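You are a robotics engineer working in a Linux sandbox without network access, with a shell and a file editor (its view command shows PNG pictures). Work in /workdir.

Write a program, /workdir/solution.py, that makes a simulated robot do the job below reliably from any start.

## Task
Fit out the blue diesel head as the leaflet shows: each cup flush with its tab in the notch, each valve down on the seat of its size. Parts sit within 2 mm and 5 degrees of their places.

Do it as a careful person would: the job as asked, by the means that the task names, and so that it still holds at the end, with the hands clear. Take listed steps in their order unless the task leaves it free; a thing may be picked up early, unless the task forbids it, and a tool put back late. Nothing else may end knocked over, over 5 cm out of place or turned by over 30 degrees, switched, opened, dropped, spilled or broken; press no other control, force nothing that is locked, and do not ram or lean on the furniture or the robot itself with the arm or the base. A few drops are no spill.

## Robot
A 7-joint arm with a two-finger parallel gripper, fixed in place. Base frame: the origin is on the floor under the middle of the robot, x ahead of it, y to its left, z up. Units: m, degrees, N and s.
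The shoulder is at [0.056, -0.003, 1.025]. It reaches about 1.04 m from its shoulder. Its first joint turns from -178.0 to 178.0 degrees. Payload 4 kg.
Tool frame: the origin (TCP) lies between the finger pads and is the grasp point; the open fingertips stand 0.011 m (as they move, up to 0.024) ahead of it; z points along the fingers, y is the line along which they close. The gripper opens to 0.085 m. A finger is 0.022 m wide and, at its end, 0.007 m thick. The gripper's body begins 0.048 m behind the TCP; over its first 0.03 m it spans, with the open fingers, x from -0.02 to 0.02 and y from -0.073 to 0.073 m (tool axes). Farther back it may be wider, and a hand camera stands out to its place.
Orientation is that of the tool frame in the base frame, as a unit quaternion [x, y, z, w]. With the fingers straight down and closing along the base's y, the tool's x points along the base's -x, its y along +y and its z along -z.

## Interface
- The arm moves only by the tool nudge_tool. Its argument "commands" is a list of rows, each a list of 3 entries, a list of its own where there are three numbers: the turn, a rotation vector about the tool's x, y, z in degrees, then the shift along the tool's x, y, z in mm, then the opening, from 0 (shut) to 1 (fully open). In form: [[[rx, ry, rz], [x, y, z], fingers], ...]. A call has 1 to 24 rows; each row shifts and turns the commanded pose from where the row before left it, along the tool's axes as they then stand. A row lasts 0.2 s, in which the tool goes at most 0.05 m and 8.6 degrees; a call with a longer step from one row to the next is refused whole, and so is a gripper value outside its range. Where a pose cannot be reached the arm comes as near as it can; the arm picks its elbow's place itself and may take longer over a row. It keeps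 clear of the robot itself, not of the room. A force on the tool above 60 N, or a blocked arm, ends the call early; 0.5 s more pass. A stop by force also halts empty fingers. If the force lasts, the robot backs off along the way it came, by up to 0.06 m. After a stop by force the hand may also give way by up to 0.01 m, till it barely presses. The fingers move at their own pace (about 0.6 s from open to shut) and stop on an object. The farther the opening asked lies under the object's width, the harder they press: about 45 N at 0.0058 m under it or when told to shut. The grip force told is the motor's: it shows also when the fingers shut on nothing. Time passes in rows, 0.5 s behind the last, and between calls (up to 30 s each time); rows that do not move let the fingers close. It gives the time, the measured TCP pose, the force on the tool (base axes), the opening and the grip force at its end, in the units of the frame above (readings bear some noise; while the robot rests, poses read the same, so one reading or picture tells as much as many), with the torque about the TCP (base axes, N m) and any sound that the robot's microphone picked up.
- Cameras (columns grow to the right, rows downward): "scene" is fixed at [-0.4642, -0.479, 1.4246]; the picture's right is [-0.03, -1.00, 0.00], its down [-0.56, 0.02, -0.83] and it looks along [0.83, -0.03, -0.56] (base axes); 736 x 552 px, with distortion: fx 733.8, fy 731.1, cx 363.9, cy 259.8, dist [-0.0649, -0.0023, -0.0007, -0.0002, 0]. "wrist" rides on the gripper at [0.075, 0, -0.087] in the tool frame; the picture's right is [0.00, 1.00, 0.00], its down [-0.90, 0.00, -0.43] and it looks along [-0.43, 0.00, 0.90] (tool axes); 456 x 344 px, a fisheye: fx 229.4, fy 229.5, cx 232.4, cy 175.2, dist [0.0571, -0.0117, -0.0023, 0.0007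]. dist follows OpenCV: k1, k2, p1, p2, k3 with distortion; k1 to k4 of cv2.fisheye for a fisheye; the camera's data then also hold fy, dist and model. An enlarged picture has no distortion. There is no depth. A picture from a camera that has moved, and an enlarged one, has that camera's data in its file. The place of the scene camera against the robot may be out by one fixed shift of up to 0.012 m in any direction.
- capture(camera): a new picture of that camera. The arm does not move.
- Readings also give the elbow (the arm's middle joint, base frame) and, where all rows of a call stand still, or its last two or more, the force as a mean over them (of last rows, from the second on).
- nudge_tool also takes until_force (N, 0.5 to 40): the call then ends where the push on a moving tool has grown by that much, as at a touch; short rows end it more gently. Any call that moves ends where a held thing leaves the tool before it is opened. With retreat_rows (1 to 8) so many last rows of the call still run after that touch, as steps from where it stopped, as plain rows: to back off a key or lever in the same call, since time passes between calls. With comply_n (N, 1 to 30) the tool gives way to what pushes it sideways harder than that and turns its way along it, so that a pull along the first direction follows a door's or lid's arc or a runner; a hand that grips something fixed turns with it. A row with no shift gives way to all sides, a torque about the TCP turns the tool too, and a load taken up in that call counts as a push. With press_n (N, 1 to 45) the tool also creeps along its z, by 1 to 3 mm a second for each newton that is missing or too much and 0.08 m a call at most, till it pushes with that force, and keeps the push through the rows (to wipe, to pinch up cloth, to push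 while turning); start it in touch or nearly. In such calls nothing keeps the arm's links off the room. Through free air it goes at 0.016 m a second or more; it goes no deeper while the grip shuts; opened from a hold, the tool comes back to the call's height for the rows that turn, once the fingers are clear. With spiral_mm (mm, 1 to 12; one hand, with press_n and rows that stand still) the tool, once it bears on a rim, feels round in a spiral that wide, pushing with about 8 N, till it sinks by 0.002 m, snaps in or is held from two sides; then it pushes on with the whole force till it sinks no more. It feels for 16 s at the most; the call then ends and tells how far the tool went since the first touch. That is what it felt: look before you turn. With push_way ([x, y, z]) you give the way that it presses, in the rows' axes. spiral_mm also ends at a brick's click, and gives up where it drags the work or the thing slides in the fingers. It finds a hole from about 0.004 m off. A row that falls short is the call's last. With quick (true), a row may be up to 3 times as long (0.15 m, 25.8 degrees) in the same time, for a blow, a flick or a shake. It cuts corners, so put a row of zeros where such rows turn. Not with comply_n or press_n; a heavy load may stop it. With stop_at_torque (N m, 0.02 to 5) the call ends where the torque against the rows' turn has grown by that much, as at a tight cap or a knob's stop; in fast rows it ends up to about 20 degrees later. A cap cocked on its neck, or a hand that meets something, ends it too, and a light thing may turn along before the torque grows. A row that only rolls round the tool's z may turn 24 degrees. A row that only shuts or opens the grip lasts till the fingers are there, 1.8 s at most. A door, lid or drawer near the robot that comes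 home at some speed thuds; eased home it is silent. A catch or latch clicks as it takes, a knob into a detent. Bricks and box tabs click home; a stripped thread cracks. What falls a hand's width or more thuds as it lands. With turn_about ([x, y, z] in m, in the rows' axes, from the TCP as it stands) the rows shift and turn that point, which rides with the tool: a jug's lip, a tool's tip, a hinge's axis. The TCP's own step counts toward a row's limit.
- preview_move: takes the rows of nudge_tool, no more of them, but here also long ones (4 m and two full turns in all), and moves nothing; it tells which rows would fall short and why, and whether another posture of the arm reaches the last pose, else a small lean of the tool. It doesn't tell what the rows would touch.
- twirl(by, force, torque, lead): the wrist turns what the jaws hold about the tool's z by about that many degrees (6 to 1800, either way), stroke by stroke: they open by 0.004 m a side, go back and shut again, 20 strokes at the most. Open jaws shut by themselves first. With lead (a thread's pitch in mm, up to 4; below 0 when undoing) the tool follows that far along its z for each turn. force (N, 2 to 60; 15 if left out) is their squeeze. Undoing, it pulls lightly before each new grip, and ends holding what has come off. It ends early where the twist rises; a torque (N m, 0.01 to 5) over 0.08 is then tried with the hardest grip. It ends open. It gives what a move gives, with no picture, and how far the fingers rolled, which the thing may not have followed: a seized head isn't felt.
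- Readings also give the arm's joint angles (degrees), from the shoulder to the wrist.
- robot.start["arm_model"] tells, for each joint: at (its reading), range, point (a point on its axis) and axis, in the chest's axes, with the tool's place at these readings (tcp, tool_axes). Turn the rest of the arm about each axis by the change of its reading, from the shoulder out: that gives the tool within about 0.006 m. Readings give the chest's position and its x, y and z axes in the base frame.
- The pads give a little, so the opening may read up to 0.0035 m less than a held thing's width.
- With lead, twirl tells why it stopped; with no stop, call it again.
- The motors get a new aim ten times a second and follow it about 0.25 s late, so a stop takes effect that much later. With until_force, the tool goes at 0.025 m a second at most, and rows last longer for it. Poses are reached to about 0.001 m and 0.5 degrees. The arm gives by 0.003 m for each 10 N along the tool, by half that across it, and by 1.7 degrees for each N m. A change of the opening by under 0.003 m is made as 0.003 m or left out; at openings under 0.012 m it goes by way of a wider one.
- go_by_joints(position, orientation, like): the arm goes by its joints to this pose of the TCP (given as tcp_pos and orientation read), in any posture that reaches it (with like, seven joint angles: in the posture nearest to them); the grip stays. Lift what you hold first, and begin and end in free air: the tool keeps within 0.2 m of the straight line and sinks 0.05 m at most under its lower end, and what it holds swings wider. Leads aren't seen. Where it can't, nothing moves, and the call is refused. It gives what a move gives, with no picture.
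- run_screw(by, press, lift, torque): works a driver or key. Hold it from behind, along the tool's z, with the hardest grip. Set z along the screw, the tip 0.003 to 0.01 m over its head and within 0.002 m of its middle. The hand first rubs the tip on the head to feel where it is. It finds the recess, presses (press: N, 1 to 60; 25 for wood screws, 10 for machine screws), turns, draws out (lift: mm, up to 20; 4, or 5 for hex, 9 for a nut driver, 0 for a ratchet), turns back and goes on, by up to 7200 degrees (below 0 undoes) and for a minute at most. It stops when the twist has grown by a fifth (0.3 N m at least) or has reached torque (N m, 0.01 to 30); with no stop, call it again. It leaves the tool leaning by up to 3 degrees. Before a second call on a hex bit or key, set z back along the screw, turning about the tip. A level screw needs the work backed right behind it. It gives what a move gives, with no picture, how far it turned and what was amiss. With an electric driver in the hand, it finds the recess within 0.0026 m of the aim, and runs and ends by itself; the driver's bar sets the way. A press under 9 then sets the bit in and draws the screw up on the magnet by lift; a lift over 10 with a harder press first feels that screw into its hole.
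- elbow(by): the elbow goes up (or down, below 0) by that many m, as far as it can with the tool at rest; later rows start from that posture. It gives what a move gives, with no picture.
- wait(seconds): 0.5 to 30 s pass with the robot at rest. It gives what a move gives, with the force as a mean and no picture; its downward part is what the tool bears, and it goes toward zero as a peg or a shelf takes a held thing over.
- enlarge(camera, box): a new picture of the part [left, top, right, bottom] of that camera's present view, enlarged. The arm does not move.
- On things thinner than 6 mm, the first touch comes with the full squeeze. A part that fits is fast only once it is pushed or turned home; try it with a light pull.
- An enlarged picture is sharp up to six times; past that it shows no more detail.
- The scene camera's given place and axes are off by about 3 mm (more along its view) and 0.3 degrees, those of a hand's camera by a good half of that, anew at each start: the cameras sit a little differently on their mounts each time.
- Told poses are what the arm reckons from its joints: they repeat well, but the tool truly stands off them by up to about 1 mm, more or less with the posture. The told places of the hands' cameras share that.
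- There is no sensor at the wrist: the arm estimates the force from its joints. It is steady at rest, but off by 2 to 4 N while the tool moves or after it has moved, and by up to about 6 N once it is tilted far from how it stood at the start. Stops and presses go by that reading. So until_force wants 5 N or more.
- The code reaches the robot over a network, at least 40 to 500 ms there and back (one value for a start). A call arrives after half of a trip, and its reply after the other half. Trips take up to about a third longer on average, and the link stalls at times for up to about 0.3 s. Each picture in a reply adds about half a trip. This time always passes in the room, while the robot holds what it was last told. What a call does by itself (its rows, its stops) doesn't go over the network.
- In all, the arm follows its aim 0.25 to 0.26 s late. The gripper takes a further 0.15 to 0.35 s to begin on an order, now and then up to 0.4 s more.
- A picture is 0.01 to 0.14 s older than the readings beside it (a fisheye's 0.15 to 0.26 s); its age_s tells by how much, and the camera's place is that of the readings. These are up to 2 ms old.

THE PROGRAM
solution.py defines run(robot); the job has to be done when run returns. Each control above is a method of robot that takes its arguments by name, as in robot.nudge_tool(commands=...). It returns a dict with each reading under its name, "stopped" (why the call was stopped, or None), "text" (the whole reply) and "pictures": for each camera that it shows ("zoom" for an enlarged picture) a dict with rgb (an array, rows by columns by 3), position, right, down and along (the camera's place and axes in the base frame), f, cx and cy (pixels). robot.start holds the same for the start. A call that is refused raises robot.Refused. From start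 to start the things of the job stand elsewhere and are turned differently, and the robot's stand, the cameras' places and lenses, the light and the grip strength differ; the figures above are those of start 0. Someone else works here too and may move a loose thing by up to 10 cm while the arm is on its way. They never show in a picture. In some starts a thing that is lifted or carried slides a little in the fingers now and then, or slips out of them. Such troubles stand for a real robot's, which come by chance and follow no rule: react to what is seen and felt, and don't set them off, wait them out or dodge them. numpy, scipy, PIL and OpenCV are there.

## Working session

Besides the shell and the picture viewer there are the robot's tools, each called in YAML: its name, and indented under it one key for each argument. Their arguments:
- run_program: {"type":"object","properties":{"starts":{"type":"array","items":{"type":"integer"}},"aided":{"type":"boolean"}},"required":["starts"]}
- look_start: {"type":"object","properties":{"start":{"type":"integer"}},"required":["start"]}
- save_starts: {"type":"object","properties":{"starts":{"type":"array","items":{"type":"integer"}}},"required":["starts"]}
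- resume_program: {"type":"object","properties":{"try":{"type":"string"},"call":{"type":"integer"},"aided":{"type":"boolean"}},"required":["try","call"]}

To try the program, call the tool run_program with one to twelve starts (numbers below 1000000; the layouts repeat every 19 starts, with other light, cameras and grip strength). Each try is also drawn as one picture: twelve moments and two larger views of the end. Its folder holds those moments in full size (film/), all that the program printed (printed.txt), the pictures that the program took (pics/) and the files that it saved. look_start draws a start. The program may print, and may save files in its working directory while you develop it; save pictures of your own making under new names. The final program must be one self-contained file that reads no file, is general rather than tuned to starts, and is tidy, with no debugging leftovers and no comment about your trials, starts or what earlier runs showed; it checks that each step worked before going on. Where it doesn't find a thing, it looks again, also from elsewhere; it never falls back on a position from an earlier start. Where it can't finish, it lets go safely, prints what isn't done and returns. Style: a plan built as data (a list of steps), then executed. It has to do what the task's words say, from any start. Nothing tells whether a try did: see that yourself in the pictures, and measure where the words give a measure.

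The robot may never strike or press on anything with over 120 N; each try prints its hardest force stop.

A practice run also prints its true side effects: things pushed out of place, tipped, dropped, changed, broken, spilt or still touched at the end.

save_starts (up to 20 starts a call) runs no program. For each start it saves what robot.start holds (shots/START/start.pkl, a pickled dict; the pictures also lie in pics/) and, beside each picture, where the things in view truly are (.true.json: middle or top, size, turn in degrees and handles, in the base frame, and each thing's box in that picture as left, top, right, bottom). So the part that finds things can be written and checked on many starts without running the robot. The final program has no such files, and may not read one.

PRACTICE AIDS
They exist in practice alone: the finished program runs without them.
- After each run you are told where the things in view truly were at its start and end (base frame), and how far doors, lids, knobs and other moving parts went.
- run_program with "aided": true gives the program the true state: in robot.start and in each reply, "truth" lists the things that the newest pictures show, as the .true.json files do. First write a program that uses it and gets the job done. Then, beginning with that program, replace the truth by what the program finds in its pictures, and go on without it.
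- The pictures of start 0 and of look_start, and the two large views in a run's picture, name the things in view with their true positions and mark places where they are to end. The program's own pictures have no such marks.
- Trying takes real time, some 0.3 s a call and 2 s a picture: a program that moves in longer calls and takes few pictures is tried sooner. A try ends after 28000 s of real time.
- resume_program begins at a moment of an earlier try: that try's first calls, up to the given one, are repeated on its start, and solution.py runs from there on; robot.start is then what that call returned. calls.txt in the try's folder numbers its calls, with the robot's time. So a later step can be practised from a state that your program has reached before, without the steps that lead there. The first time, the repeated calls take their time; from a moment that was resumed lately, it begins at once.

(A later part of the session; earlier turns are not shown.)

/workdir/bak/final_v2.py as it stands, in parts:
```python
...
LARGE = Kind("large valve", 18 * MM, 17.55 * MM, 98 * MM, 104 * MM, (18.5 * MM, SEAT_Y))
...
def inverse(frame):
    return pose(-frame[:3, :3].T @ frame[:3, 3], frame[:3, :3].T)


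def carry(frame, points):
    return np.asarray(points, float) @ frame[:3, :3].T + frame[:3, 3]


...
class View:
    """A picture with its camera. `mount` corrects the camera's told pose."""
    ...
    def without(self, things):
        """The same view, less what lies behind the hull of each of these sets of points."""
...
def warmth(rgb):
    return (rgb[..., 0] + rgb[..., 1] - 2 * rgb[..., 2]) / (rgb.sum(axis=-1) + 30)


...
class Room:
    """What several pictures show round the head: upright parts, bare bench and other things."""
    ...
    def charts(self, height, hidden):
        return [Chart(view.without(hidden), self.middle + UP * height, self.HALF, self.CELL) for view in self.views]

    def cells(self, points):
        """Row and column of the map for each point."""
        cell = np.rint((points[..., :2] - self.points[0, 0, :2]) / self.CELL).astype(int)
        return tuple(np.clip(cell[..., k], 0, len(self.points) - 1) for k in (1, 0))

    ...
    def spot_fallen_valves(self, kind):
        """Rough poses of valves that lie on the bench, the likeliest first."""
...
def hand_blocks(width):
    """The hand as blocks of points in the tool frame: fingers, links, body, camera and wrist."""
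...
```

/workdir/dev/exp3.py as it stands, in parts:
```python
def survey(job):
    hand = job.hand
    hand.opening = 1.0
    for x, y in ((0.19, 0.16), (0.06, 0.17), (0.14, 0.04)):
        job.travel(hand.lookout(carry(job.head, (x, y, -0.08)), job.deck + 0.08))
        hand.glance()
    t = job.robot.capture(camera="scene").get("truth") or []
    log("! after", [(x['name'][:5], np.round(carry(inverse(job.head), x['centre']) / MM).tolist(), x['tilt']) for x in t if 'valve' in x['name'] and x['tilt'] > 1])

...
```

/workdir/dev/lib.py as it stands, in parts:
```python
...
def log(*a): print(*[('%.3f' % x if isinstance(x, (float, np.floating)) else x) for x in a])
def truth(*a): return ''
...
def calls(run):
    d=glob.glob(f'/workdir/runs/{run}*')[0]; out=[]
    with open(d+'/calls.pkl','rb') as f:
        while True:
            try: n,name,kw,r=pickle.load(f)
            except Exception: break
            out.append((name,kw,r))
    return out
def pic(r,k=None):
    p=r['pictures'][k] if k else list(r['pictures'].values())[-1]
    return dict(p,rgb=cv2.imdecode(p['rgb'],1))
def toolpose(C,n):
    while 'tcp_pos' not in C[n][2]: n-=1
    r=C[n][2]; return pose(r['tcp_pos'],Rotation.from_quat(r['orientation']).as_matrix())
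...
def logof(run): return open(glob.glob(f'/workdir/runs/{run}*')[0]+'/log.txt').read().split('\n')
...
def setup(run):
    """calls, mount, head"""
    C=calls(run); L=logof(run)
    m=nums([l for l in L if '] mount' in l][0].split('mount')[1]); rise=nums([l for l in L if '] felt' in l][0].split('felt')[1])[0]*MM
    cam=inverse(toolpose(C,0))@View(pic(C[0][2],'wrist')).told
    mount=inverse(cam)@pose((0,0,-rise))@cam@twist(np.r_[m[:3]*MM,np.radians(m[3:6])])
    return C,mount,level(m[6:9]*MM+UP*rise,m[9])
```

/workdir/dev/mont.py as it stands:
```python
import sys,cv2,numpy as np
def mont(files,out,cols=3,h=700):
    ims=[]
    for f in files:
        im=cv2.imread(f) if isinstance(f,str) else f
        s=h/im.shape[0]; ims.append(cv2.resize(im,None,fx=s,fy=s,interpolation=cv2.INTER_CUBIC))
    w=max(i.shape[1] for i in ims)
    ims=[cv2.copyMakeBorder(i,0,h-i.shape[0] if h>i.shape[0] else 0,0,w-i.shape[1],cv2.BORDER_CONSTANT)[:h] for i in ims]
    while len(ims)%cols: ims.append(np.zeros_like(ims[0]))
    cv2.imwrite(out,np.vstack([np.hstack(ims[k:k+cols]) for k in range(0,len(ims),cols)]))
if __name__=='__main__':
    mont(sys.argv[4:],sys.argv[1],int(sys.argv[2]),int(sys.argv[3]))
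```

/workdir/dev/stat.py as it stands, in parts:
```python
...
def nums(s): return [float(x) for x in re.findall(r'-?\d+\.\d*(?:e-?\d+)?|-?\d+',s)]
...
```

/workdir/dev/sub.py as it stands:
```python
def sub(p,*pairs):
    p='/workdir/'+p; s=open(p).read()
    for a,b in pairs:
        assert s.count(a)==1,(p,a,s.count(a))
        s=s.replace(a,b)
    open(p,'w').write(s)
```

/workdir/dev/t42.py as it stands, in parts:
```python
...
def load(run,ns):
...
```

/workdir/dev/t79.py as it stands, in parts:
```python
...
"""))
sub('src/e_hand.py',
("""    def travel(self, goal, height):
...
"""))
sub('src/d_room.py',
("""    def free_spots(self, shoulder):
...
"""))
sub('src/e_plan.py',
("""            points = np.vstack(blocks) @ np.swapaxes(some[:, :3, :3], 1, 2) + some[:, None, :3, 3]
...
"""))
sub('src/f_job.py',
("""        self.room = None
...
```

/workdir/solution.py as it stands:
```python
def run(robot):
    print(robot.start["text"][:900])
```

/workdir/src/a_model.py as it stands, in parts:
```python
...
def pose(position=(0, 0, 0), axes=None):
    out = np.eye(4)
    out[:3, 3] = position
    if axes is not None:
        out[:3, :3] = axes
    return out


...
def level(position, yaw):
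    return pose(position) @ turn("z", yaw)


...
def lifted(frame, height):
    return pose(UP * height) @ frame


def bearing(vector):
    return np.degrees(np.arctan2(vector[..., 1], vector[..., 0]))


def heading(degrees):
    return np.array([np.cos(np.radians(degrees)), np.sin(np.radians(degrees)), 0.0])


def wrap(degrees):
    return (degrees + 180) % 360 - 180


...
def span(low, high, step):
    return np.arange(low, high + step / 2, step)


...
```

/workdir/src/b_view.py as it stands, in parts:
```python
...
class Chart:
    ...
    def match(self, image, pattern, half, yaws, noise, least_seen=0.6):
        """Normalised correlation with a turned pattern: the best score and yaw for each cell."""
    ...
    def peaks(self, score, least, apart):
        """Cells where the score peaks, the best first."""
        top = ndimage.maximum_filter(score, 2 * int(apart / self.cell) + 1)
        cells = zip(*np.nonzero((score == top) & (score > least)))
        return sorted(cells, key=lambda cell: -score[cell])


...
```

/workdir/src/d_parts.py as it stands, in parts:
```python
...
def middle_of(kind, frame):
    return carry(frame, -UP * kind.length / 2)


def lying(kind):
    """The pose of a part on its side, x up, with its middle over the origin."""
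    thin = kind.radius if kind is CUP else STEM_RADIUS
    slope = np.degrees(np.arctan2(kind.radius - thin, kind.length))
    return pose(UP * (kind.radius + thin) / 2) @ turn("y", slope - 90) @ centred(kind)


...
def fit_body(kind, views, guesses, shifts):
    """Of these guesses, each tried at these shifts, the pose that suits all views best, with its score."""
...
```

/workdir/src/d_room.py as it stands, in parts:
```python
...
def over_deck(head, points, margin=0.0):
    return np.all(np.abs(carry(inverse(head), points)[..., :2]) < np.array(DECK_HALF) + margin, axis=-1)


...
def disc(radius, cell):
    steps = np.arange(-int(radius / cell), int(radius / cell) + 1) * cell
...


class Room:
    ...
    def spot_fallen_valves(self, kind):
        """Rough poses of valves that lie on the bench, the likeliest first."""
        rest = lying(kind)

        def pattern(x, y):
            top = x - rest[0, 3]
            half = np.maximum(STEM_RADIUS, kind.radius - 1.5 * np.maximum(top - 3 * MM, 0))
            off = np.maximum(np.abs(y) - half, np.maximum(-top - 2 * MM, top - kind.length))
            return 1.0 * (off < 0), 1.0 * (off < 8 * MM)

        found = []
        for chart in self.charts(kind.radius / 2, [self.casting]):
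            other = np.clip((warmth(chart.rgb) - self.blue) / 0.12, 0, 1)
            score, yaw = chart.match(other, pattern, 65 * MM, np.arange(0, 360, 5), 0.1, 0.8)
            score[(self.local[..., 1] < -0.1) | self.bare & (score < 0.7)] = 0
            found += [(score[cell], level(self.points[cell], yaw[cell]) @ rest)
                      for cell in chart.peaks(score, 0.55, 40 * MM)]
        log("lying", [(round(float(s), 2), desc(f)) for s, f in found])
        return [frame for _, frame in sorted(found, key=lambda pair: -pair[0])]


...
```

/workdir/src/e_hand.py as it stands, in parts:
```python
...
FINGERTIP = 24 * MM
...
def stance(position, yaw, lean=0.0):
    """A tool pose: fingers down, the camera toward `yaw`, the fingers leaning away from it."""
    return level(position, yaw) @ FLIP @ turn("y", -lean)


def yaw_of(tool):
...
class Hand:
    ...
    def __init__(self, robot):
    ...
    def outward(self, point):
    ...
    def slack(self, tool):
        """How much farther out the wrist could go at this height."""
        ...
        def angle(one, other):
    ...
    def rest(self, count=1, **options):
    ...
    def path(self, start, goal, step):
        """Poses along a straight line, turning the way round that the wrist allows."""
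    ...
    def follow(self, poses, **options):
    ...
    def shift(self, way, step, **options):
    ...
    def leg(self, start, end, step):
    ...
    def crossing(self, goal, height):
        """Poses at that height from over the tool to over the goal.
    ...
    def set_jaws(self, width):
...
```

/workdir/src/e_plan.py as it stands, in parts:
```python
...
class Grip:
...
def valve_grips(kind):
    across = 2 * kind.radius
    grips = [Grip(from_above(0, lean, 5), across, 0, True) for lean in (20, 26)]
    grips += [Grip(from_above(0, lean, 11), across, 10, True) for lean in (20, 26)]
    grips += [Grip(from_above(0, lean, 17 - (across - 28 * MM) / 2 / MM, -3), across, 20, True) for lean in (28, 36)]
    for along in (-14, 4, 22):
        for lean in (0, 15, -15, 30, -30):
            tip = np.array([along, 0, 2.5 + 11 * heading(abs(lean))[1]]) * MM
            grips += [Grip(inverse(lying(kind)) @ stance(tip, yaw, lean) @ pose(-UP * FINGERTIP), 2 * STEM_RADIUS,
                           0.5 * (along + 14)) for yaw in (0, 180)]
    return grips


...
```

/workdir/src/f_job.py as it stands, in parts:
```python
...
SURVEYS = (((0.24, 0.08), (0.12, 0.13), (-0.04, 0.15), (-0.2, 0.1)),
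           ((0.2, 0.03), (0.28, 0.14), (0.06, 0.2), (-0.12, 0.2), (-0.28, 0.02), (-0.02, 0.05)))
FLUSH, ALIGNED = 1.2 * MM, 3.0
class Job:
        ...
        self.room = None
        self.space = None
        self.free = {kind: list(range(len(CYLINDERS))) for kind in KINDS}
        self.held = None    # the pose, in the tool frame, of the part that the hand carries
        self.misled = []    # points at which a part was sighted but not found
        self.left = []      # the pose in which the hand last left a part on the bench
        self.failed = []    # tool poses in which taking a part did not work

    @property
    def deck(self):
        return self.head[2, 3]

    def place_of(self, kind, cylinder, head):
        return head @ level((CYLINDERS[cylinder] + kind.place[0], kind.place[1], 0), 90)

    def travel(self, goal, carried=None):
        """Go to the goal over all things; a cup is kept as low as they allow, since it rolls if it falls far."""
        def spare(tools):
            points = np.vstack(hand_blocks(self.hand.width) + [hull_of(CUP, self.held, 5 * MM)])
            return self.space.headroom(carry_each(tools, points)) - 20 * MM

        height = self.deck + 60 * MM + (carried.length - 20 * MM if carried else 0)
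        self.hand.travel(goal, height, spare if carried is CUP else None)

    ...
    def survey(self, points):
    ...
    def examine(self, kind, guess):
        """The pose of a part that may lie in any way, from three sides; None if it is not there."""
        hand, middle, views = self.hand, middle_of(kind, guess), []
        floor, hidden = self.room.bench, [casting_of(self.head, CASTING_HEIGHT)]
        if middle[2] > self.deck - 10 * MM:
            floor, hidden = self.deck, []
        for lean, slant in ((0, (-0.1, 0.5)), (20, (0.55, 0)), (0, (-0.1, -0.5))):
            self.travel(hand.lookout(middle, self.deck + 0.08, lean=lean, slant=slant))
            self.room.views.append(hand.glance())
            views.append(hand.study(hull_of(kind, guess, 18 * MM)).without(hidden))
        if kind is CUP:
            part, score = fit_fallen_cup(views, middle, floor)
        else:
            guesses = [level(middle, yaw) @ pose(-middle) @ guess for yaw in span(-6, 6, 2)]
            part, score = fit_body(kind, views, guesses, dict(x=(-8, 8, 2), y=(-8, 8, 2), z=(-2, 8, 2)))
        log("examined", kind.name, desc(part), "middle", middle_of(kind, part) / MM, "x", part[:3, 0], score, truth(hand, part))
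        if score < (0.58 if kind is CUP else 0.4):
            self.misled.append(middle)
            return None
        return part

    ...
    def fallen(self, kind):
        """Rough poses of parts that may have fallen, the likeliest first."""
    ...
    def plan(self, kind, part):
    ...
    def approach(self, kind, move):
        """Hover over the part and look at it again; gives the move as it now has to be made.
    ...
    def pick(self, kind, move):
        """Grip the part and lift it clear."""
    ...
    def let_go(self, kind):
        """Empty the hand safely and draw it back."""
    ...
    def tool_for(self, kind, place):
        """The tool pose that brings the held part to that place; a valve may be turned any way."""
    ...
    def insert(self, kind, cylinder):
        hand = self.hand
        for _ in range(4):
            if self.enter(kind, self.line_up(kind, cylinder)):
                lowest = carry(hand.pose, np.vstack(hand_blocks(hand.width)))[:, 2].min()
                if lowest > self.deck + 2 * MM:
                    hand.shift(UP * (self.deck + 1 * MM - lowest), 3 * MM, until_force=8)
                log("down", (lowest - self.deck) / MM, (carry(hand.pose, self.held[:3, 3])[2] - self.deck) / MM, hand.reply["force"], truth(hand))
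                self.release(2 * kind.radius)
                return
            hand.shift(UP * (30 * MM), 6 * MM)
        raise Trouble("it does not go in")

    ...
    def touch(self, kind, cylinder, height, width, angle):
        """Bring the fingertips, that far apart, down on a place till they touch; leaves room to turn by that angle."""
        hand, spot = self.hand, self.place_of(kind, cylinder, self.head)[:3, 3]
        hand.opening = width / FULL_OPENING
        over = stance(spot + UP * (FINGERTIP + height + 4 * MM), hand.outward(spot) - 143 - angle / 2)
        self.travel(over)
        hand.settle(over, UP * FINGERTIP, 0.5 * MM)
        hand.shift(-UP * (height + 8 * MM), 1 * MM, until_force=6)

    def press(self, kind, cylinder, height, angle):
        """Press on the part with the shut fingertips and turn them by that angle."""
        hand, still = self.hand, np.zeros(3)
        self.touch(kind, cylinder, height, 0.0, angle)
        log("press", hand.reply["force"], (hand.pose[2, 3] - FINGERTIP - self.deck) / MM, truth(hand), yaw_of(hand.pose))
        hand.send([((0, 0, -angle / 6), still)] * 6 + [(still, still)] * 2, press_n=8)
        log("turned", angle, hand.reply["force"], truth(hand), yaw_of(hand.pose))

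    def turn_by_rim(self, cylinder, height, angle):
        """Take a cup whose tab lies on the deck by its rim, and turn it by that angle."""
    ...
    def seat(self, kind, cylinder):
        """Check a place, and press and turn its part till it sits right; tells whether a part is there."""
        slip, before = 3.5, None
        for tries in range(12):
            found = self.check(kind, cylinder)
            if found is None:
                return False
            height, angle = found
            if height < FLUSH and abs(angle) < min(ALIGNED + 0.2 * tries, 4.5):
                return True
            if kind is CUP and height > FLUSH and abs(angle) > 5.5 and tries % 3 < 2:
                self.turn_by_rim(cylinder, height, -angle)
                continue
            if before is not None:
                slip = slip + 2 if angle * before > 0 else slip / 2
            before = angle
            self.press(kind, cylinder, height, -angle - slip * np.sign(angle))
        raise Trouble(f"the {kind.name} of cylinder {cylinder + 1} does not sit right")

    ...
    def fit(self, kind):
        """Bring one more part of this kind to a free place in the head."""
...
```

View /workdir/pics/a.jpg

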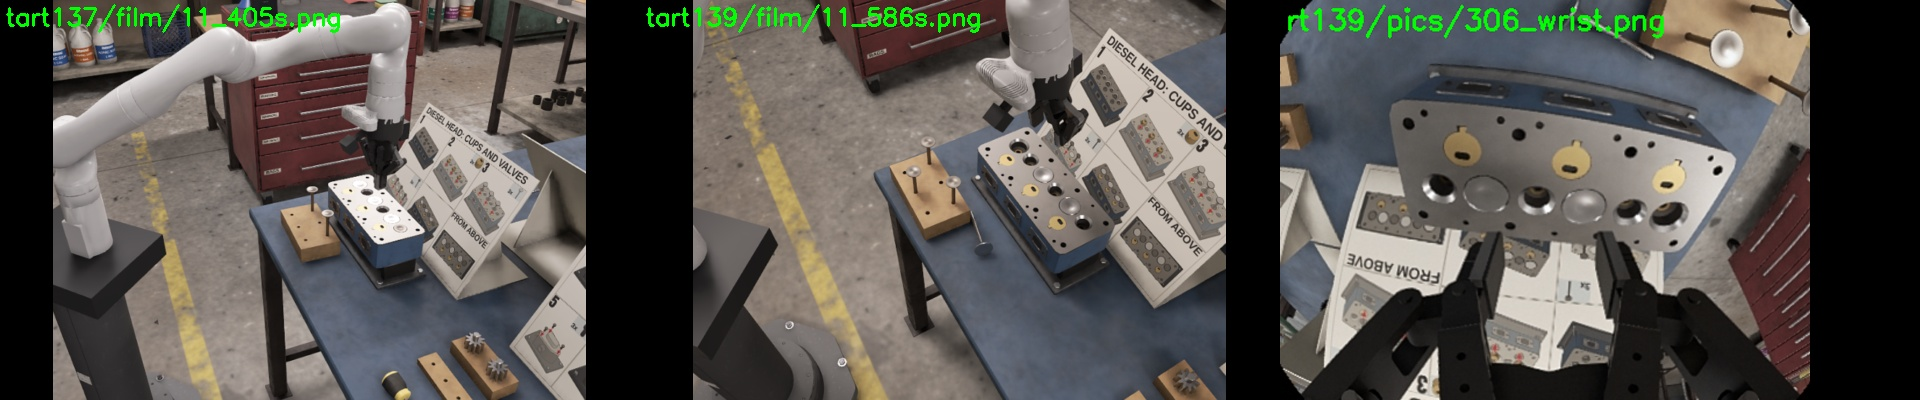

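```bash
cd /workdir; cp bak/final_v2.py solution.py; cd dev; cat ../runs/036_start139/pics/306_wrist.json | tr -d ' \n' | cut -c1-420; echo; cat > t82.py <<'E'
from lib import *
def file_view(f):
    p=json.load(open(f[:-4]+'.json')); p['rgb']=cv2.imread(f)[:,:,::-1]; return p
def offline(run,ns,width=0.038):
    P=[file_view(glob.glob(f'/workdir/runs/{run}/pics/{n:03d}_*.png')[0]) for n in ns]
    C0=calls('035_start0'); cam=inverse(toolpose(C0,0))@View(pic(C0[0][2],'wrist')).told
    views=[]
    for p in P:
        v=View(p); T=v.told@inverse(cam)
        views.append(v.without([carry(T,b) for b in hand_blocks(width)[:5]]))
    return views
if __name__=='__main__':
    _,_,head=setup('035_start0')
    ims=[]
    for ns in ([287,289,291,293],[296,298,300,302,304,306]):
        views=offline('036_start139',ns); room=Room(head,views,[])
        print(room.blue, room.spot_fallen_valves(LARGE))
        for ch in room.charts(LARGE.radius/2,[room.casting]):
            r,c=room.cells(np.array([0.265,-0.519,0])); s=np.s_[r-34:r+34,c-34:c+34]
            o=np.clip((warmth(ch.rgb)-room.blue)/0.12,0,1)
            a=np.clip(255*(ch.rgb/255)**0.8,0,255)[s][:,:,::-1]*(0.4+0.6*ch.seen[s][...,None]); b=np.dstack([o[s]*255]*3)
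            ims.append(cv2.resize(np.vstack([a,b]).astype(np.uint8),None,fx=2.5,fy=2.5))
    cv2.imwrite('/workdir/pics/a.jpg',np.hstack(ims))
E
python3 t82.py
```

```text
{"position":[0.2138,-0.5568,1.0207],"right":[0.5842,0.8117,-0.0029],"down":[0.6205,-0.4443,0.6462],"along":[0.5232,-0.3793,-0.7631],"f":229.4,"cx":232.4,"cy":175.2,"fy":229.5,"dist":[0.0571,-0.0117,-0.0023,0.0007],"model":"fisheye","age_s":0.212}

lying []
-0.1044489 []
lying []
-0.10461673 []
```

View /workdir/pics/a.jpg

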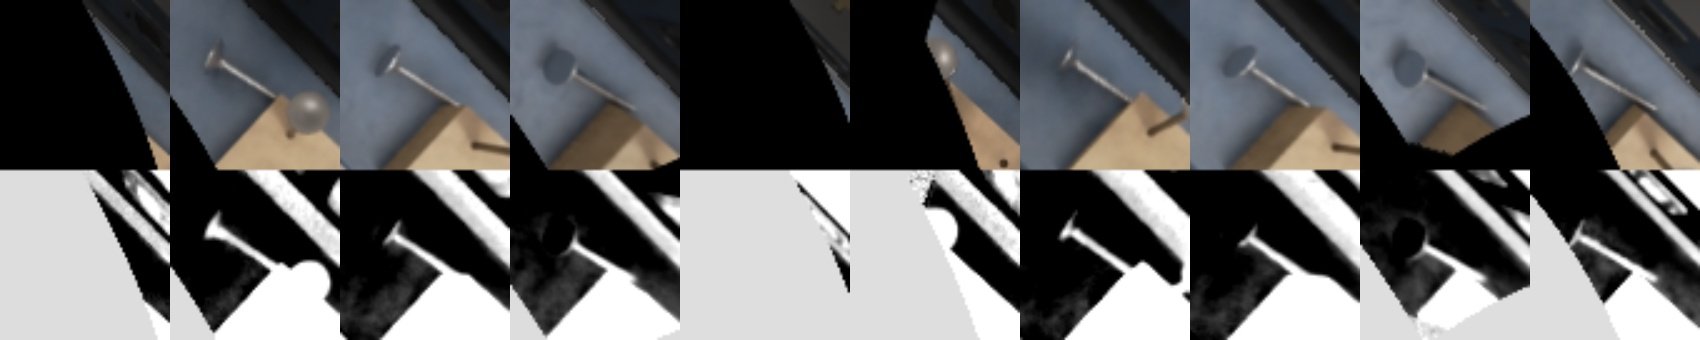

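```bash
cd /workdir/dev; cat > t83.py <<'E'
from t42 import *
from t82 import offline
import os
g=Room.__init__.__globals__; g['log']=lambda *a:None
def cases():
    out=[]
    for d in sorted(glob.glob('/workdir/runs/0[1-9][0-9]_*')):
        if not os.path.exists(d+'/log.txt'): continue
        run=os.path.basename(d); L=logof(run); last=None; k=0
        for l in L:
            if '] lying' in l: last=int(l[1:].split()[0])
            if '] examined' in l and 'valve' in l and last and k<2:
                v=nums(l.split('valve')[1].split('TRUE')[0])
                if v[11]>0.45:
                    kind=LARGE if 'large' in l else SMALL
                    try:
                        C,hand,head,views=load(run,[last-6,last-4,last-2,last]); out.append((run,kind,v[5:8]*MM,v[3],head,views)); k+=1
                    except Exception as e: pass
                    last=None
    _,_,head=setup('035_start0')
    for ns in ([287,289,291,293],[296,298,300,302,304,306],[252,254,256,259]):
        try: out.append(('139',LARGE,np.array([0.265,-0.519,0.75]),None,head,offline('036_start139',ns)))
        except Exception as e: pass
    return out
if __name__=='__main__':
    for run,kind,mid,yaw,head,views in cases():
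        room=Room(head,views,[]); got=[]; g['log']=lambda *a:got.append(a)
        F=room.spot_fallen_valves(kind); S=[s for s,_ in got[-1][1]]; S.sort(reverse=True)
        print(run[-11:],kind.name[0],' '.join('%.2f%s'%(s,'*%.0f/%.0f'%(np.linalg.norm(middle_of(kind,f)[:2]-mid[:2])*1000,wrap(bearing(f[:3,0])-yaw) if yaw else 0) if np.linalg.norm(middle_of(kind,f)[:2]-mid[:2])<0.03 else '') for s,f in zip(S,F[:6])))
E
python3 t83.py
```

```text
018_start4 l 0.71*7/4 0.70*4/-1
018_start4 l 0.71*7/-0 0.71*7/5
018_start5 l 0.79*2/2 0.79*2/7
020_start2 l 0.84*3/2
020_start2 s 0.89*4/2
020_start3 l 0.78*8/-6
020_start3 s 0.87*2/4 0.56
026_start6 l 0.77*3/4 0.74*3/9
026_start6 s 0.88*3/4 0.81*6/9
026_start7 l 0.79*5/2 0.71*10/-3 0.56*25/2
026_start7 s 0.88*5/2 0.79*4/7
026_start8 l 0.74*3/6
026_start8 s 0.84*5/7 0.84*3/2
026_start9 l 0.81*2/-2 0.70*10/-7
026_start9 s 0.84*4/-2 0.82*4/3
28_start109 l 0.75*4/5 0.71*4/5
139 l 
139 l 
139 l 
```

```bash
cd /workdir/dev; cat > t84.py <<'E'
from sub import sub
sub('src/d_room.py',
("""            half = np.maximum(STEM_RADIUS, kind.radius - 1.5 * np.maximum(top - 3 * MM, 0))
""","""            half = np.maximum(STEM_RADIUS, 0.7 * kind.radius - np.maximum(top - 6 * MM, 0))
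"""),
("""            score, yaw = chart.match(other, pattern, 65 * MM, np.arange(0, 360, 5), 0.1, 0.8)
            score[(self.local[..., 1] < -0.1) | self.bare & (score < 0.7)] = 0
            found += [(score[cell], level(self.points[cell], yaw[cell]) @ rest)
                      for cell in chart.peaks(score, 0.55, 40 * MM)]
""","""            solid = (other > 0.4).astype(np.uint8)
            bulky = solid & cv2.dilate(cv2.erode(solid, disc(20 * MM, self.CELL)), disc(30 * MM, self.CELL))
            chart.seen *= 1 - bulky
            score, yaw = chart.match(other, pattern, 65 * MM, np.arange(0, 360, 5), 0.1, 0.55)
            score[(self.local[..., 1] < -0.1) | over_deck(self.head, self.points, 5 * MM)] = 0
            score[ndimage.binary_erosion(self.bare) & (score < 0.7)] = 0
            found += [(score[cell], level(self.points[cell], yaw[cell]) @ rest)
                      for cell in chart.peaks(score, 0.5, 40 * MM)]
"""))
E
python3 t84.py; python3 t83.py
```

```text
018_start4 l 0.76*4/-1 0.75*7/-1 0.54
018_start4 l 0.76*4/-0 0.74*7/5 0.54 0.54
018_start5 l 0.80*2/2 0.76*2/7 0.61 0.56
020_start2 l 0.83*2/2 0.55
020_start2 s 0.89*4/2 0.69*1/2 0.55
020_start3 l 0.78*5/-6 0.73*9/-1 0.71*12/4
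020_start3 s 0.90*2/4 0.65*3/-1 0.55 0.51
026_start6 l 0.79*3/4 0.78*3/9 0.55 0.53
026_start6 s 0.89*3/4 0.81*3/9 0.55 0.53
026_start7 l 0.79*3/2 0.74*1/7 0.71*10/-3 0.54 0.52
026_start7 s 0.88*5/2 0.81*5/2 0.54 0.53
026_start8 l 0.76*3/6 0.72*6/6 0.55 0.51
026_start8 s 0.86*5/7 0.86*3/2 0.56 0.52
026_start9 l 0.81*2/-2 0.73*2/3 0.71*2/-7 0.55 0.50
026_start9 s 0.86*1/-2 0.83*4/3 0.55 0.51
28_start109 l 0.77*4/5 0.74*4/5 0.57 0.55
139 l 0.78*8/0 0.71*5/0 0.57 0.56*21/0 0.53 0.52
139 l 0.71*4/0 0.66 0.56 0.55 0.54
139 l 0.77*8/0 0.69*5/0 0.56 0.55*21/0 0.54
```

```bash
cd /workdir/dev; cat > t85.py <<'E'
from sub import sub
sub('src/e_hand.py',
("""    # reach

""","""    @property
    def lowest(self):
        \"\"\"The height of the hand's lowest point.\"\"\"
        return carry(self.pose, np.vstack(hand_blocks(self.width)))[:, 2].min()

    # reach

"""))
sub('src/f_job.py',
("""                lowest = carry(hand.pose, np.vstack(hand_blocks(hand.width)))[:, 2].min()
                if lowest > self.deck + 2 * MM:
                    hand.shift(UP * (self.deck + 1 * MM - lowest), 3 * MM, until_force=8)
                log("down", (lowest - self.deck) / MM, (carry""","""                if hand.lowest > self.deck + 2 * MM:
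                    hand.shift(UP * (self.deck + 1 * MM - hand.lowest), 3 * MM, until_force=8)
                log("down", (hand.lowest - self.deck) / MM, (carry"""),
("""        over = stance(spot + UP * (FINGERTIP + height + 4 * MM), hand.outward(spot) - 143 - angle / 2)
""","""        for lean in (0, 8, 16, 24):    # the hand leans only where the arm is too short for it to stand upright
            over = stance(spot + UP * (height + 4 * MM), hand.outward(spot) - 143 - angle / 2, lean)
            over = over @ pose((-min(lean, 9) * MM, 0, -FINGERTIP))
            if hand.slack(lifted(over, -height - 8 * MM)) > -4 * MM:
                break
"""),
("""        \"\"\"Press on the part with the shut fingertips and turn them by that angle.\"\"\"
""","""        \"\"\"Press on the part with the shut fingertips and turn them by that angle; gives its height as felt.\"\"\"
"""),
("""        log("turned", angle, hand.reply["force"], truth(hand), yaw_of(hand.pose))
""","""        log("turned", angle, hand.reply["force"], (hand.lowest - self.deck) / MM, truth(hand), yaw_of(hand.pose))
        return hand.lowest - self.deck
"""),
("""        slip, before = 3.5, None
""","""        slip, before, felt = 3.5, None, np.inf
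"""),
("""            if height < FLUSH and abs(angle) < min(ALIGNED + 0.2 * tries, 4.5):
                return True
            if kind is CUP and height > FLUSH and abs(angle) > 5.5 and tries % 3 < 2:
                self.turn_by_rim(cylinder, height, -angle)
                continue
            if before is not None:
                slip = slip + 2 if angle * before > 0 else slip / 2
            before = angle
            self.press(kind, cylinder, height, -angle - slip * np.sign(angle))
""","""            if min(height, felt) < FLUSH and abs(angle) < min(ALIGNED + 0.2 * tries, 4.5):
                return True
            with suppress(Trouble, self.robot.Refused):
                if kind is not CUP:
                    felt = self.press(kind, cylinder, height, 0)
                elif min(height, felt) > FLUSH and abs(angle) > 5.5 and tries % 3 < 2:
                    self.turn_by_rim(cylinder, height, -angle)
                else:
                    if before is not None:
                        slip = slip + 2 if angle * before > 0 else slip / 2
                    before = angle
                    felt = self.press(kind, cylinder, height, -angle - slip * np.sign(angle))
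"""),
("""            guesses = [level(middle, yaw) @ pose(-middle) @ guess for yaw in span(-6, 6, 2)]
            part, score = fit_body(kind, views, guesses, dict(x=(-8, 8, 2), y=(-8, 8, 2), z=(-2, 8, 2)))
""","""            guesses = [level(middle, end + yaw) @ pose(-middle) @ guess for end in (0, 180) for yaw in span(-10, 10, 2)]
            part, score = fit_body(kind, views, guesses, dict(x=(-12, 12, 2), y=(-12, 12, 2), z=(-2, 8, 2)))
"""))
sub('src/e_plan.py',
("""    for along in (-14, 4, 22):
        for lean in (0, 15, -15, 30, -30):
            tip = np.array([along, 0, 2.5 + 11 * heading(abs(lean))[1]]) * MM
            grips += [Grip(inverse(lying(kind)) @ stance(tip, yaw, lean) @ pose(-UP * FINGERTIP), 2 * STEM_RADIUS,
                           0.5 * (along + 14)) for yaw in (0, 180)]
""","""    for along, height in ((-14, 2.5), (4, 2.5), (22, 2.5), (-14, kind.radius / 2 / MM - 1)):
        for lean in (0, 15, -15, 30, -30):
            tip = np.array([along, 0, height + 11 * heading(abs(lean))[1]]) * MM
            grips += [Grip(inverse(lying(kind)) @ stance(tip, yaw, lean) @ pose(-UP * FINGERTIP), 2 * STEM_RADIUS,
                           0.5 * (along + 14) + 3 * (height - 2.5)) for yaw in (0, 180)]
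"""))
E
python3 t85.py; cat > t86.py <<'E'
from t42 import *
C,hand,head,_=load('035_start0',[])
for kind in KINDS:
    for c in range(3):
        spot=carry(head,(CYLINDERS[c]+kind.place[0],kind.place[1],0)); out=[]
        for lean in (0,8,16,24):
            o=stance(spot+UP*4*MM,hand.outward(spot)-143,lean)@pose((-min(lean,9)*MM,0,-FINGERTIP))
            out.append(round(hand.slack(lifted(o,-8*MM))*1000)); 
        print(kind.name,c,out,[round(hand.slack(lifted(stance(spot,0),h))*1000) for h in (0.03,0.06)])
E
python3 t86.py
cat > exp_vdrop.py <<'E'

def vtumble(job, kind, seed):
    hand = job.hand
    rng = np.random.default_rng(int(abs(job.robot.start["pictures"]["scene"]["f"]) * 1000) + seed)
    job.misled, job.left, job.failed = [], [], []
    try:
        job.survey(SURVEYS[0])
        parts = job.room.upright[kind]
        if not parts: return
        move = job.approach(kind, min((job.plan(kind, p) for p in parts), key=lambda m: m.cost))
        job.pick(kind, move)
        plain = job.head @ level((CYLINDERS[move.cylinder] + np.sign(kind.place[0]) * 36 * MM, 28 * MM, 0), 90)
        goal = lifted(job.tool_for(kind, plain), kind.length + 28 * MM)
        way = hand.crossing(goal, job.deck + 40 * MM + kind.length)
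        poses = hand.leg(hand.pose, way[0], 20 * MM) + list(way[1:])
        n = int(rng.integers(1, len(poses) + 1))
        hand.follow(poses[:n])
        at = carry(inverse(job.head), carry(hand.pose @ job.held, -UP * kind.length)) / MM + (0, 0, 115)
        hand.set_jaws(hand.width + 0.008); job.held = None
        hand.rest(10); hand.shift(UP * 0.03, 0.02)
        log("TUMBLED", n, len(poses), at.round())
        seen = {}
        job.survey(SURVEYS[0][:1]); 
        for pt in SURVEYS[0][1:3]:
            job.survey([pt])
            for t in job.robot.capture(camera="scene").get("truth") or []:
                if 'valve' in t['name'] and 'block' not in t['name'] and abs(t['tilt']) > 3:
                    seen[tuple(t['centre'])] = t
        for c, t in seen.items(): log("LIES", t['name'][:5], (carry(inverse(job.head), c) / MM + (0, 0, 115)).round(), t['tilt'], t['yaw'])
    except Trouble as t:
        log("TROUBLE in tumble", t); job.let_go(kind)
def tryfit(job, kind):
    try: job.fit(kind); log("FITTED")
    except (Trouble, Missing) as t: log("LOST", t); job.free[kind].pop()
PLAN = PLAN[:3] + [step for n, kind in enumerate((LARGE,) * 3 + (SMALL,) * 3) for step in [("tumble", vtumble, (kind, n)), ("fit", tryfit, (kind,))]]
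_moves = Job.moves
def moves(self, kind):
    if len(self.room.upright[kind]) < len(self.free[kind]):
        for guess in self.fallen(kind)[:2]:
            part = self.examine(kind, guess)
            if part is not None: yield self.plan(kind, part)
        return
    yield from _moves(self, kind)
Job.moves = moves
E
sed -i 's/job.survey(SURVEYS\[0\]\[:1\]); $//; s/            job.survey(\[pt\])/            job.travel(hand.lookout(carry(job.head, (*pt, -0.08)), job.deck + 0.1))/; s/job.robot.capture(camera="scene").get("truth") or \[\]/(job.robot.capture(camera="scene").get("truth") or []) + (job.robot.capture(camera="wrist").get("truth") or [])/' exp_vdrop.py
cd ..; cat src/[a-z]_*.py dev/exp_vdrop.py > solution.py; python3 -m py_compile solution.py && echo OK
```

```text
cup 0 [23, 54, 90, 125] [21, 13]
cup 1 [58, 88, 124, 159] [55, 47]
cup 2 [84, 115, 151, 186] [82, 74]
large valve 0 [-3, 28, 64, 99] [-6, -13]
large valve 1 [28, 59, 95, 130] [26, 18]
large valve 2 [51, 82, 118, 153] [49, 41]
small valve 0 [-21, 10, 46, 81] [-24, -31]
small valve 1 [14, 45, 81, 116] [11, 4]
small valve 2 [41, 72, 108, 143] [39, 31]
OK
```

```bash
cd /workdir; sed -i 's/if hand.slack(lifted(over, -height - 8 \* MM)) > -4 \* MM:/if hand.slack(lifted(over, 10 * MM)) > 0:/' src/f_job.py; grep -n "hand.slack" src/f_job.py; cat src/[a-z]_*.py dev/exp_vdrop.py > solution.py; python3 -m py_compile solution.py && echo OK
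```

```text
430:            if hand.slack(lifted(over, 10 * MM)) > 0:
OK
```

run_program:
  starts: [1,3,6,10,13]
  aided: true

```text
start 1: the program ran to its end; ended at 788 s after 415 calls; force stops 0; side effects: none; picture: runs/037_start1/film.png
truly, at the start (base frame, m): large intake valve middle [0.302, -0.47, 0.795], turned -142.0 degrees; small exhaust valve middle [0.346, -0.436, 0.795], turned -142.0 degrees; precombustion cup middle [0.191, -0.549, 0.749], turned -96.0 degrees; large intake valve middle [0.313, -0.394, 0.795], turned -142.0 degrees; small exhaust valve middle [0.259, -0.504, 0.795], turned -142.0 degrees; precombustion cup middle [0.129, -0.698, 0.749], turned -133.0 degrees; large intake valve middle [0.226, -0.461, 0.795], turned -142.0 degrees; small exhaust valve middle [0.269, -0.427, 0.795], turned -142.0 degrees; precombustion cup middle [0.135, -0.632, 0.749], turned -72.0 degrees; valve block middle [0.286, -0.449, 0.76], turned -142.0 degrees
truly, at the end (base frame, m): large intake valve middle [0.29, -0.674, 0.806], turned 180.0 degrees; small exhaust valve middle [0.263, -0.702, 0.806], turned -166.0 degrees; precombustion cup middle [0.191, -0.549, 0.749], turned -96.0 degrees; large intake valve middle [0.297, -0.531, 0.789], turned 163.0 degrees; small exhaust valve middle [0.376, -0.588, 0.806], turned -149.0 degrees; precombustion cup middle [0.129, -0.698, 0.749], turned -133.0 degrees; large intake valve middle [0.206, -0.519, 0.751], turned 100.0 degrees; small exhaust valve middle [0.319, -0.645, 0.806], turned -167.0 degrees; precombustion cup middle [0.135, -0.632, 0.749], turned -72.0 degrees; leaflet middle [0.444, -0.767, 0.873], turned -136.0 degrees; valve block middle [0.286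, -0.448, 0.76], turned -142.0 degrees
All cups and valves are fitted.

start 3: the program ran to its end; ended at 835 s after 441 calls; force stops 0; side effects: none; picture: runs/037_start3/film.png
truly, at the start (base frame, m): large intake valve middle [0.325, -0.438, 0.795], turned -133.0 degrees; small exhaust valve middle [0.362, -0.397, 0.795], turned -133.0 degrees; precombustion cup middle [0.18, -0.526, 0.749], turned -81.0 degrees; large intake valve middle [0.323, -0.361, 0.795], turned -133.0 degrees; small exhaust valve middle [0.287, -0.478, 0.795], turned -133.0 degrees; precombustion cup middle [0.119, -0.568, 0.749], turned -144.0 degrees; large intake valve middle [0.248, -0.441, 0.795], turned -133.0 degrees; small exhaust valve middle [0.285, -0.401, 0.795], turned -133.0 degrees; precombustion cup middle [0.097, -0.677, 0.749], turned -42.0 degrees; valve block middle [0.305, -0.419, 0.76], turned -133.0 degrees
truly, at the end (base frame, m): large intake valve middle [0.254, -0.635, 0.868], turned 152.0 degrees; small exhaust valve middle [0.376, -0.588, 0.806], turned -118.0 degrees; precombustion cup middle [0.18, -0.526, 0.749], turned -81.0 degrees; large intake valve middle [0.079, -0.678, 0.761], turned -66.0 degrees; small exhaust valve middle [0.319, -0.645, 0.806], turned -144.0 degrees; precombustion cup middle [0.119, -0.568, 0.749], turned -144.0 degrees; large intake valve middle [0.291, -0.647, 0.865], turned 45.0 degrees; small exhaust valve middle [0.263, -0.702, 0.806], turned -149.0 degrees; precombustion cup middle [0.096, -0.677, 0.749], turned -42.0 degrees; leaflet middle [0.485, -0.724, 0.873], turned -136.0 degrees; valve block middle [0.305, -0.419, 0.76], turned -133.0 degrees
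All cups and valves are fitted.

start 6: the program ran to its end; ended at 793 s after 435 calls; force stops 0; side effects: none; picture: runs/037_start6/film.png
truly, at the start (base frame, m): large intake valve middle [0.335, -0.427, 0.795], turned -137.0 degrees; small exhaust valve middle [0.375, -0.389, 0.795], turned -137.0 degrees; precombustion cup middle [0.207, -0.533, 0.749], turned -117.0 degrees; large intake valve middle [0.339, -0.35, 0.795], turned -137.0 degrees; small exhaust valve middle [0.295, -0.464, 0.795], turned -137.0 degrees; precombustion cup middle [0.151, -0.605, 0.749], turned -139.0 degrees; large intake valve middle [0.258, -0.424, 0.795], turned -137.0 degrees; small exhaust valve middle [0.298, -0.387, 0.795], turned -137.0 degrees; precombustion cup middle [0.106, -0.675, 0.749], turned -70.0 degrees; valve block middle [0.317, -0.407, 0.76], turned -137.0 degrees
truly, at the end (base frame, m): large intake valve middle [0.243, -0.573, 0.789], turned -95.0 degrees; small exhaust valve middle [0.376, -0.589, 0.806], turned -150.0 degrees; precombustion cup middle [0.207, -0.533, 0.749], turned -117.0 degrees; large intake valve middle [0.189, -0.623, 0.789], turned -1.0 degrees; small exhaust valve middle [0.319, -0.645, 0.806], turned 179.0 degrees; precombustion cup middle [0.151, -0.605, 0.749], turned -139.0 degrees; large intake valve middle [0.3, -0.621, 0.859], turned -87.0 degrees; small exhaust valve middle [0.263, -0.702, 0.806], turned -179.0 degrees; precombustion cup middle [0.106, -0.675, 0.749], turned -70.0 degrees; leaflet middle [0.416, -0.781, 0.873], turned -137.0 degrees; valve block middle [0.317, -0.407, 0.76], turned -137.0 degrees
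All cups and valves are fitted.

start 10: the program ran to its end; ended at 752 s after 439 calls; force stops 0; side effects: diesel intake on the floor; picture: runs/037_start10/film.png
truly, at the start (base frame, m): large intake valve middle [0.303, -0.478, 0.795], turned -144.0 degrees; small exhaust valve middle [0.347, -0.445, 0.795], turned -144.0 degrees; precombustion cup middle [0.161, -0.555, 0.749], turned -105.0 degrees; large intake valve middle [0.315, -0.402, 0.795], turned -144.0 degrees; small exhaust valve middle [0.259, -0.511, 0.795], turned -144.0 degrees; precombustion cup middle [0.122, -0.593, 0.749], turned -152.0 degrees; large intake valve middle [0.227, -0.467, 0.795], turned -144.0 degrees; small exhaust valve middle [0.271, -0.435, 0.795], turned -144.0 degrees; precombustion cup middle [0.073, -0.638, 0.749], turned -44.0 degrees
truly, at the end (base frame, m): large intake valve middle [0.093, -0.648, 0.75], turned 119.0 degrees; small exhaust valve middle [0.263, -0.702, 0.806], turned 148.0 degrees; precombustion cup middle [0.161, -0.555, 0.749], turned -105.0 degrees; large intake valve middle [0.164, -0.605, 0.789], turned 103.0 degrees; small exhaust valve middle [0.376, -0.589, 0.806], turned 180.0 degrees; precombustion cup middle [0.123, -0.593, 0.749], turned -153.0 degrees; large intake valve middle [0.231, -0.527, 0.011], turned -95.0 degrees; small exhaust valve middle [0.319, -0.645, 0.806], turned 150.0 degrees; precombustion cup middle [0.073, -0.639, 0.749], turned -41.0 degrees; leaflet middle [0.448, -0.752, 0.873], turned -133.0 degrees; valve block middle [0.287, -0.456, 0.76], turned -144.0 degrees
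All cups and valves are fitted.

start 13: the program ran to its end; ended at 817 s after 455 calls; force stops 0; side effects: none; picture: runs/037_start13/film.png
truly, at the start (base frame, m): large intake valve middle [0.331, -0.463, 0.795], turned -153.0 degrees; small exhaust valve middle [0.38, -0.438, 0.795], turned -153.0 degrees; precombustion cup middle [0.198, -0.569, 0.749], turned -88.0 degrees; large intake valve middle [0.355, -0.39, 0.795], turned -153.0 degrees; small exhaust valve middle [0.283, -0.488, 0.795], turned -153.0 degrees; precombustion cup middle [0.149, -0.629, 0.749], turned -175.0 degrees; large intake valve middle [0.258, -0.44, 0.795], turned -153.0 degrees; small exhaust valve middle [0.307, -0.415, 0.795], turned -153.0 degrees; precombustion cup middle [0.116, -0.768, 0.749], turned -43.0 degrees; valve block middle [0.319, -0.439, 0.76], turned -153.0 degrees
truly, at the end (base frame, m): large intake valve middle [0.211, -0.505, 0.75], turned -179.0 degrees; small exhaust valve middle [0.376, -0.589, 0.806], turned -150.0 degrees; precombustion cup middle [0.198, -0.57, 0.749], turned -87.0 degrees; large intake valve middle [0.139, -0.684, 0.751], turned -40.0 degrees; small exhaust valve middle [0.319, -0.645, 0.806], turned 180.0 degrees; precombustion cup middle [0.147, -0.629, 0.749], turned -175.0 degrees; large intake valve middle [0.295, -0.667, 0.865], turned 56.0 degrees; small exhaust valve middle [0.263, -0.702, 0.806], turned -152.0 degrees; precombustion cup middle [0.116, -0.768, 0.749], turned -43.0 degrees; leaflet middle [0.458, -0.744, 0.873], turned -135.0 degrees; valve block middle [0.319, -0.438, 0.76], turned -153.0 degrees
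large valve: it is not where it was seen; trying again
All cups and valves are fitted.
```

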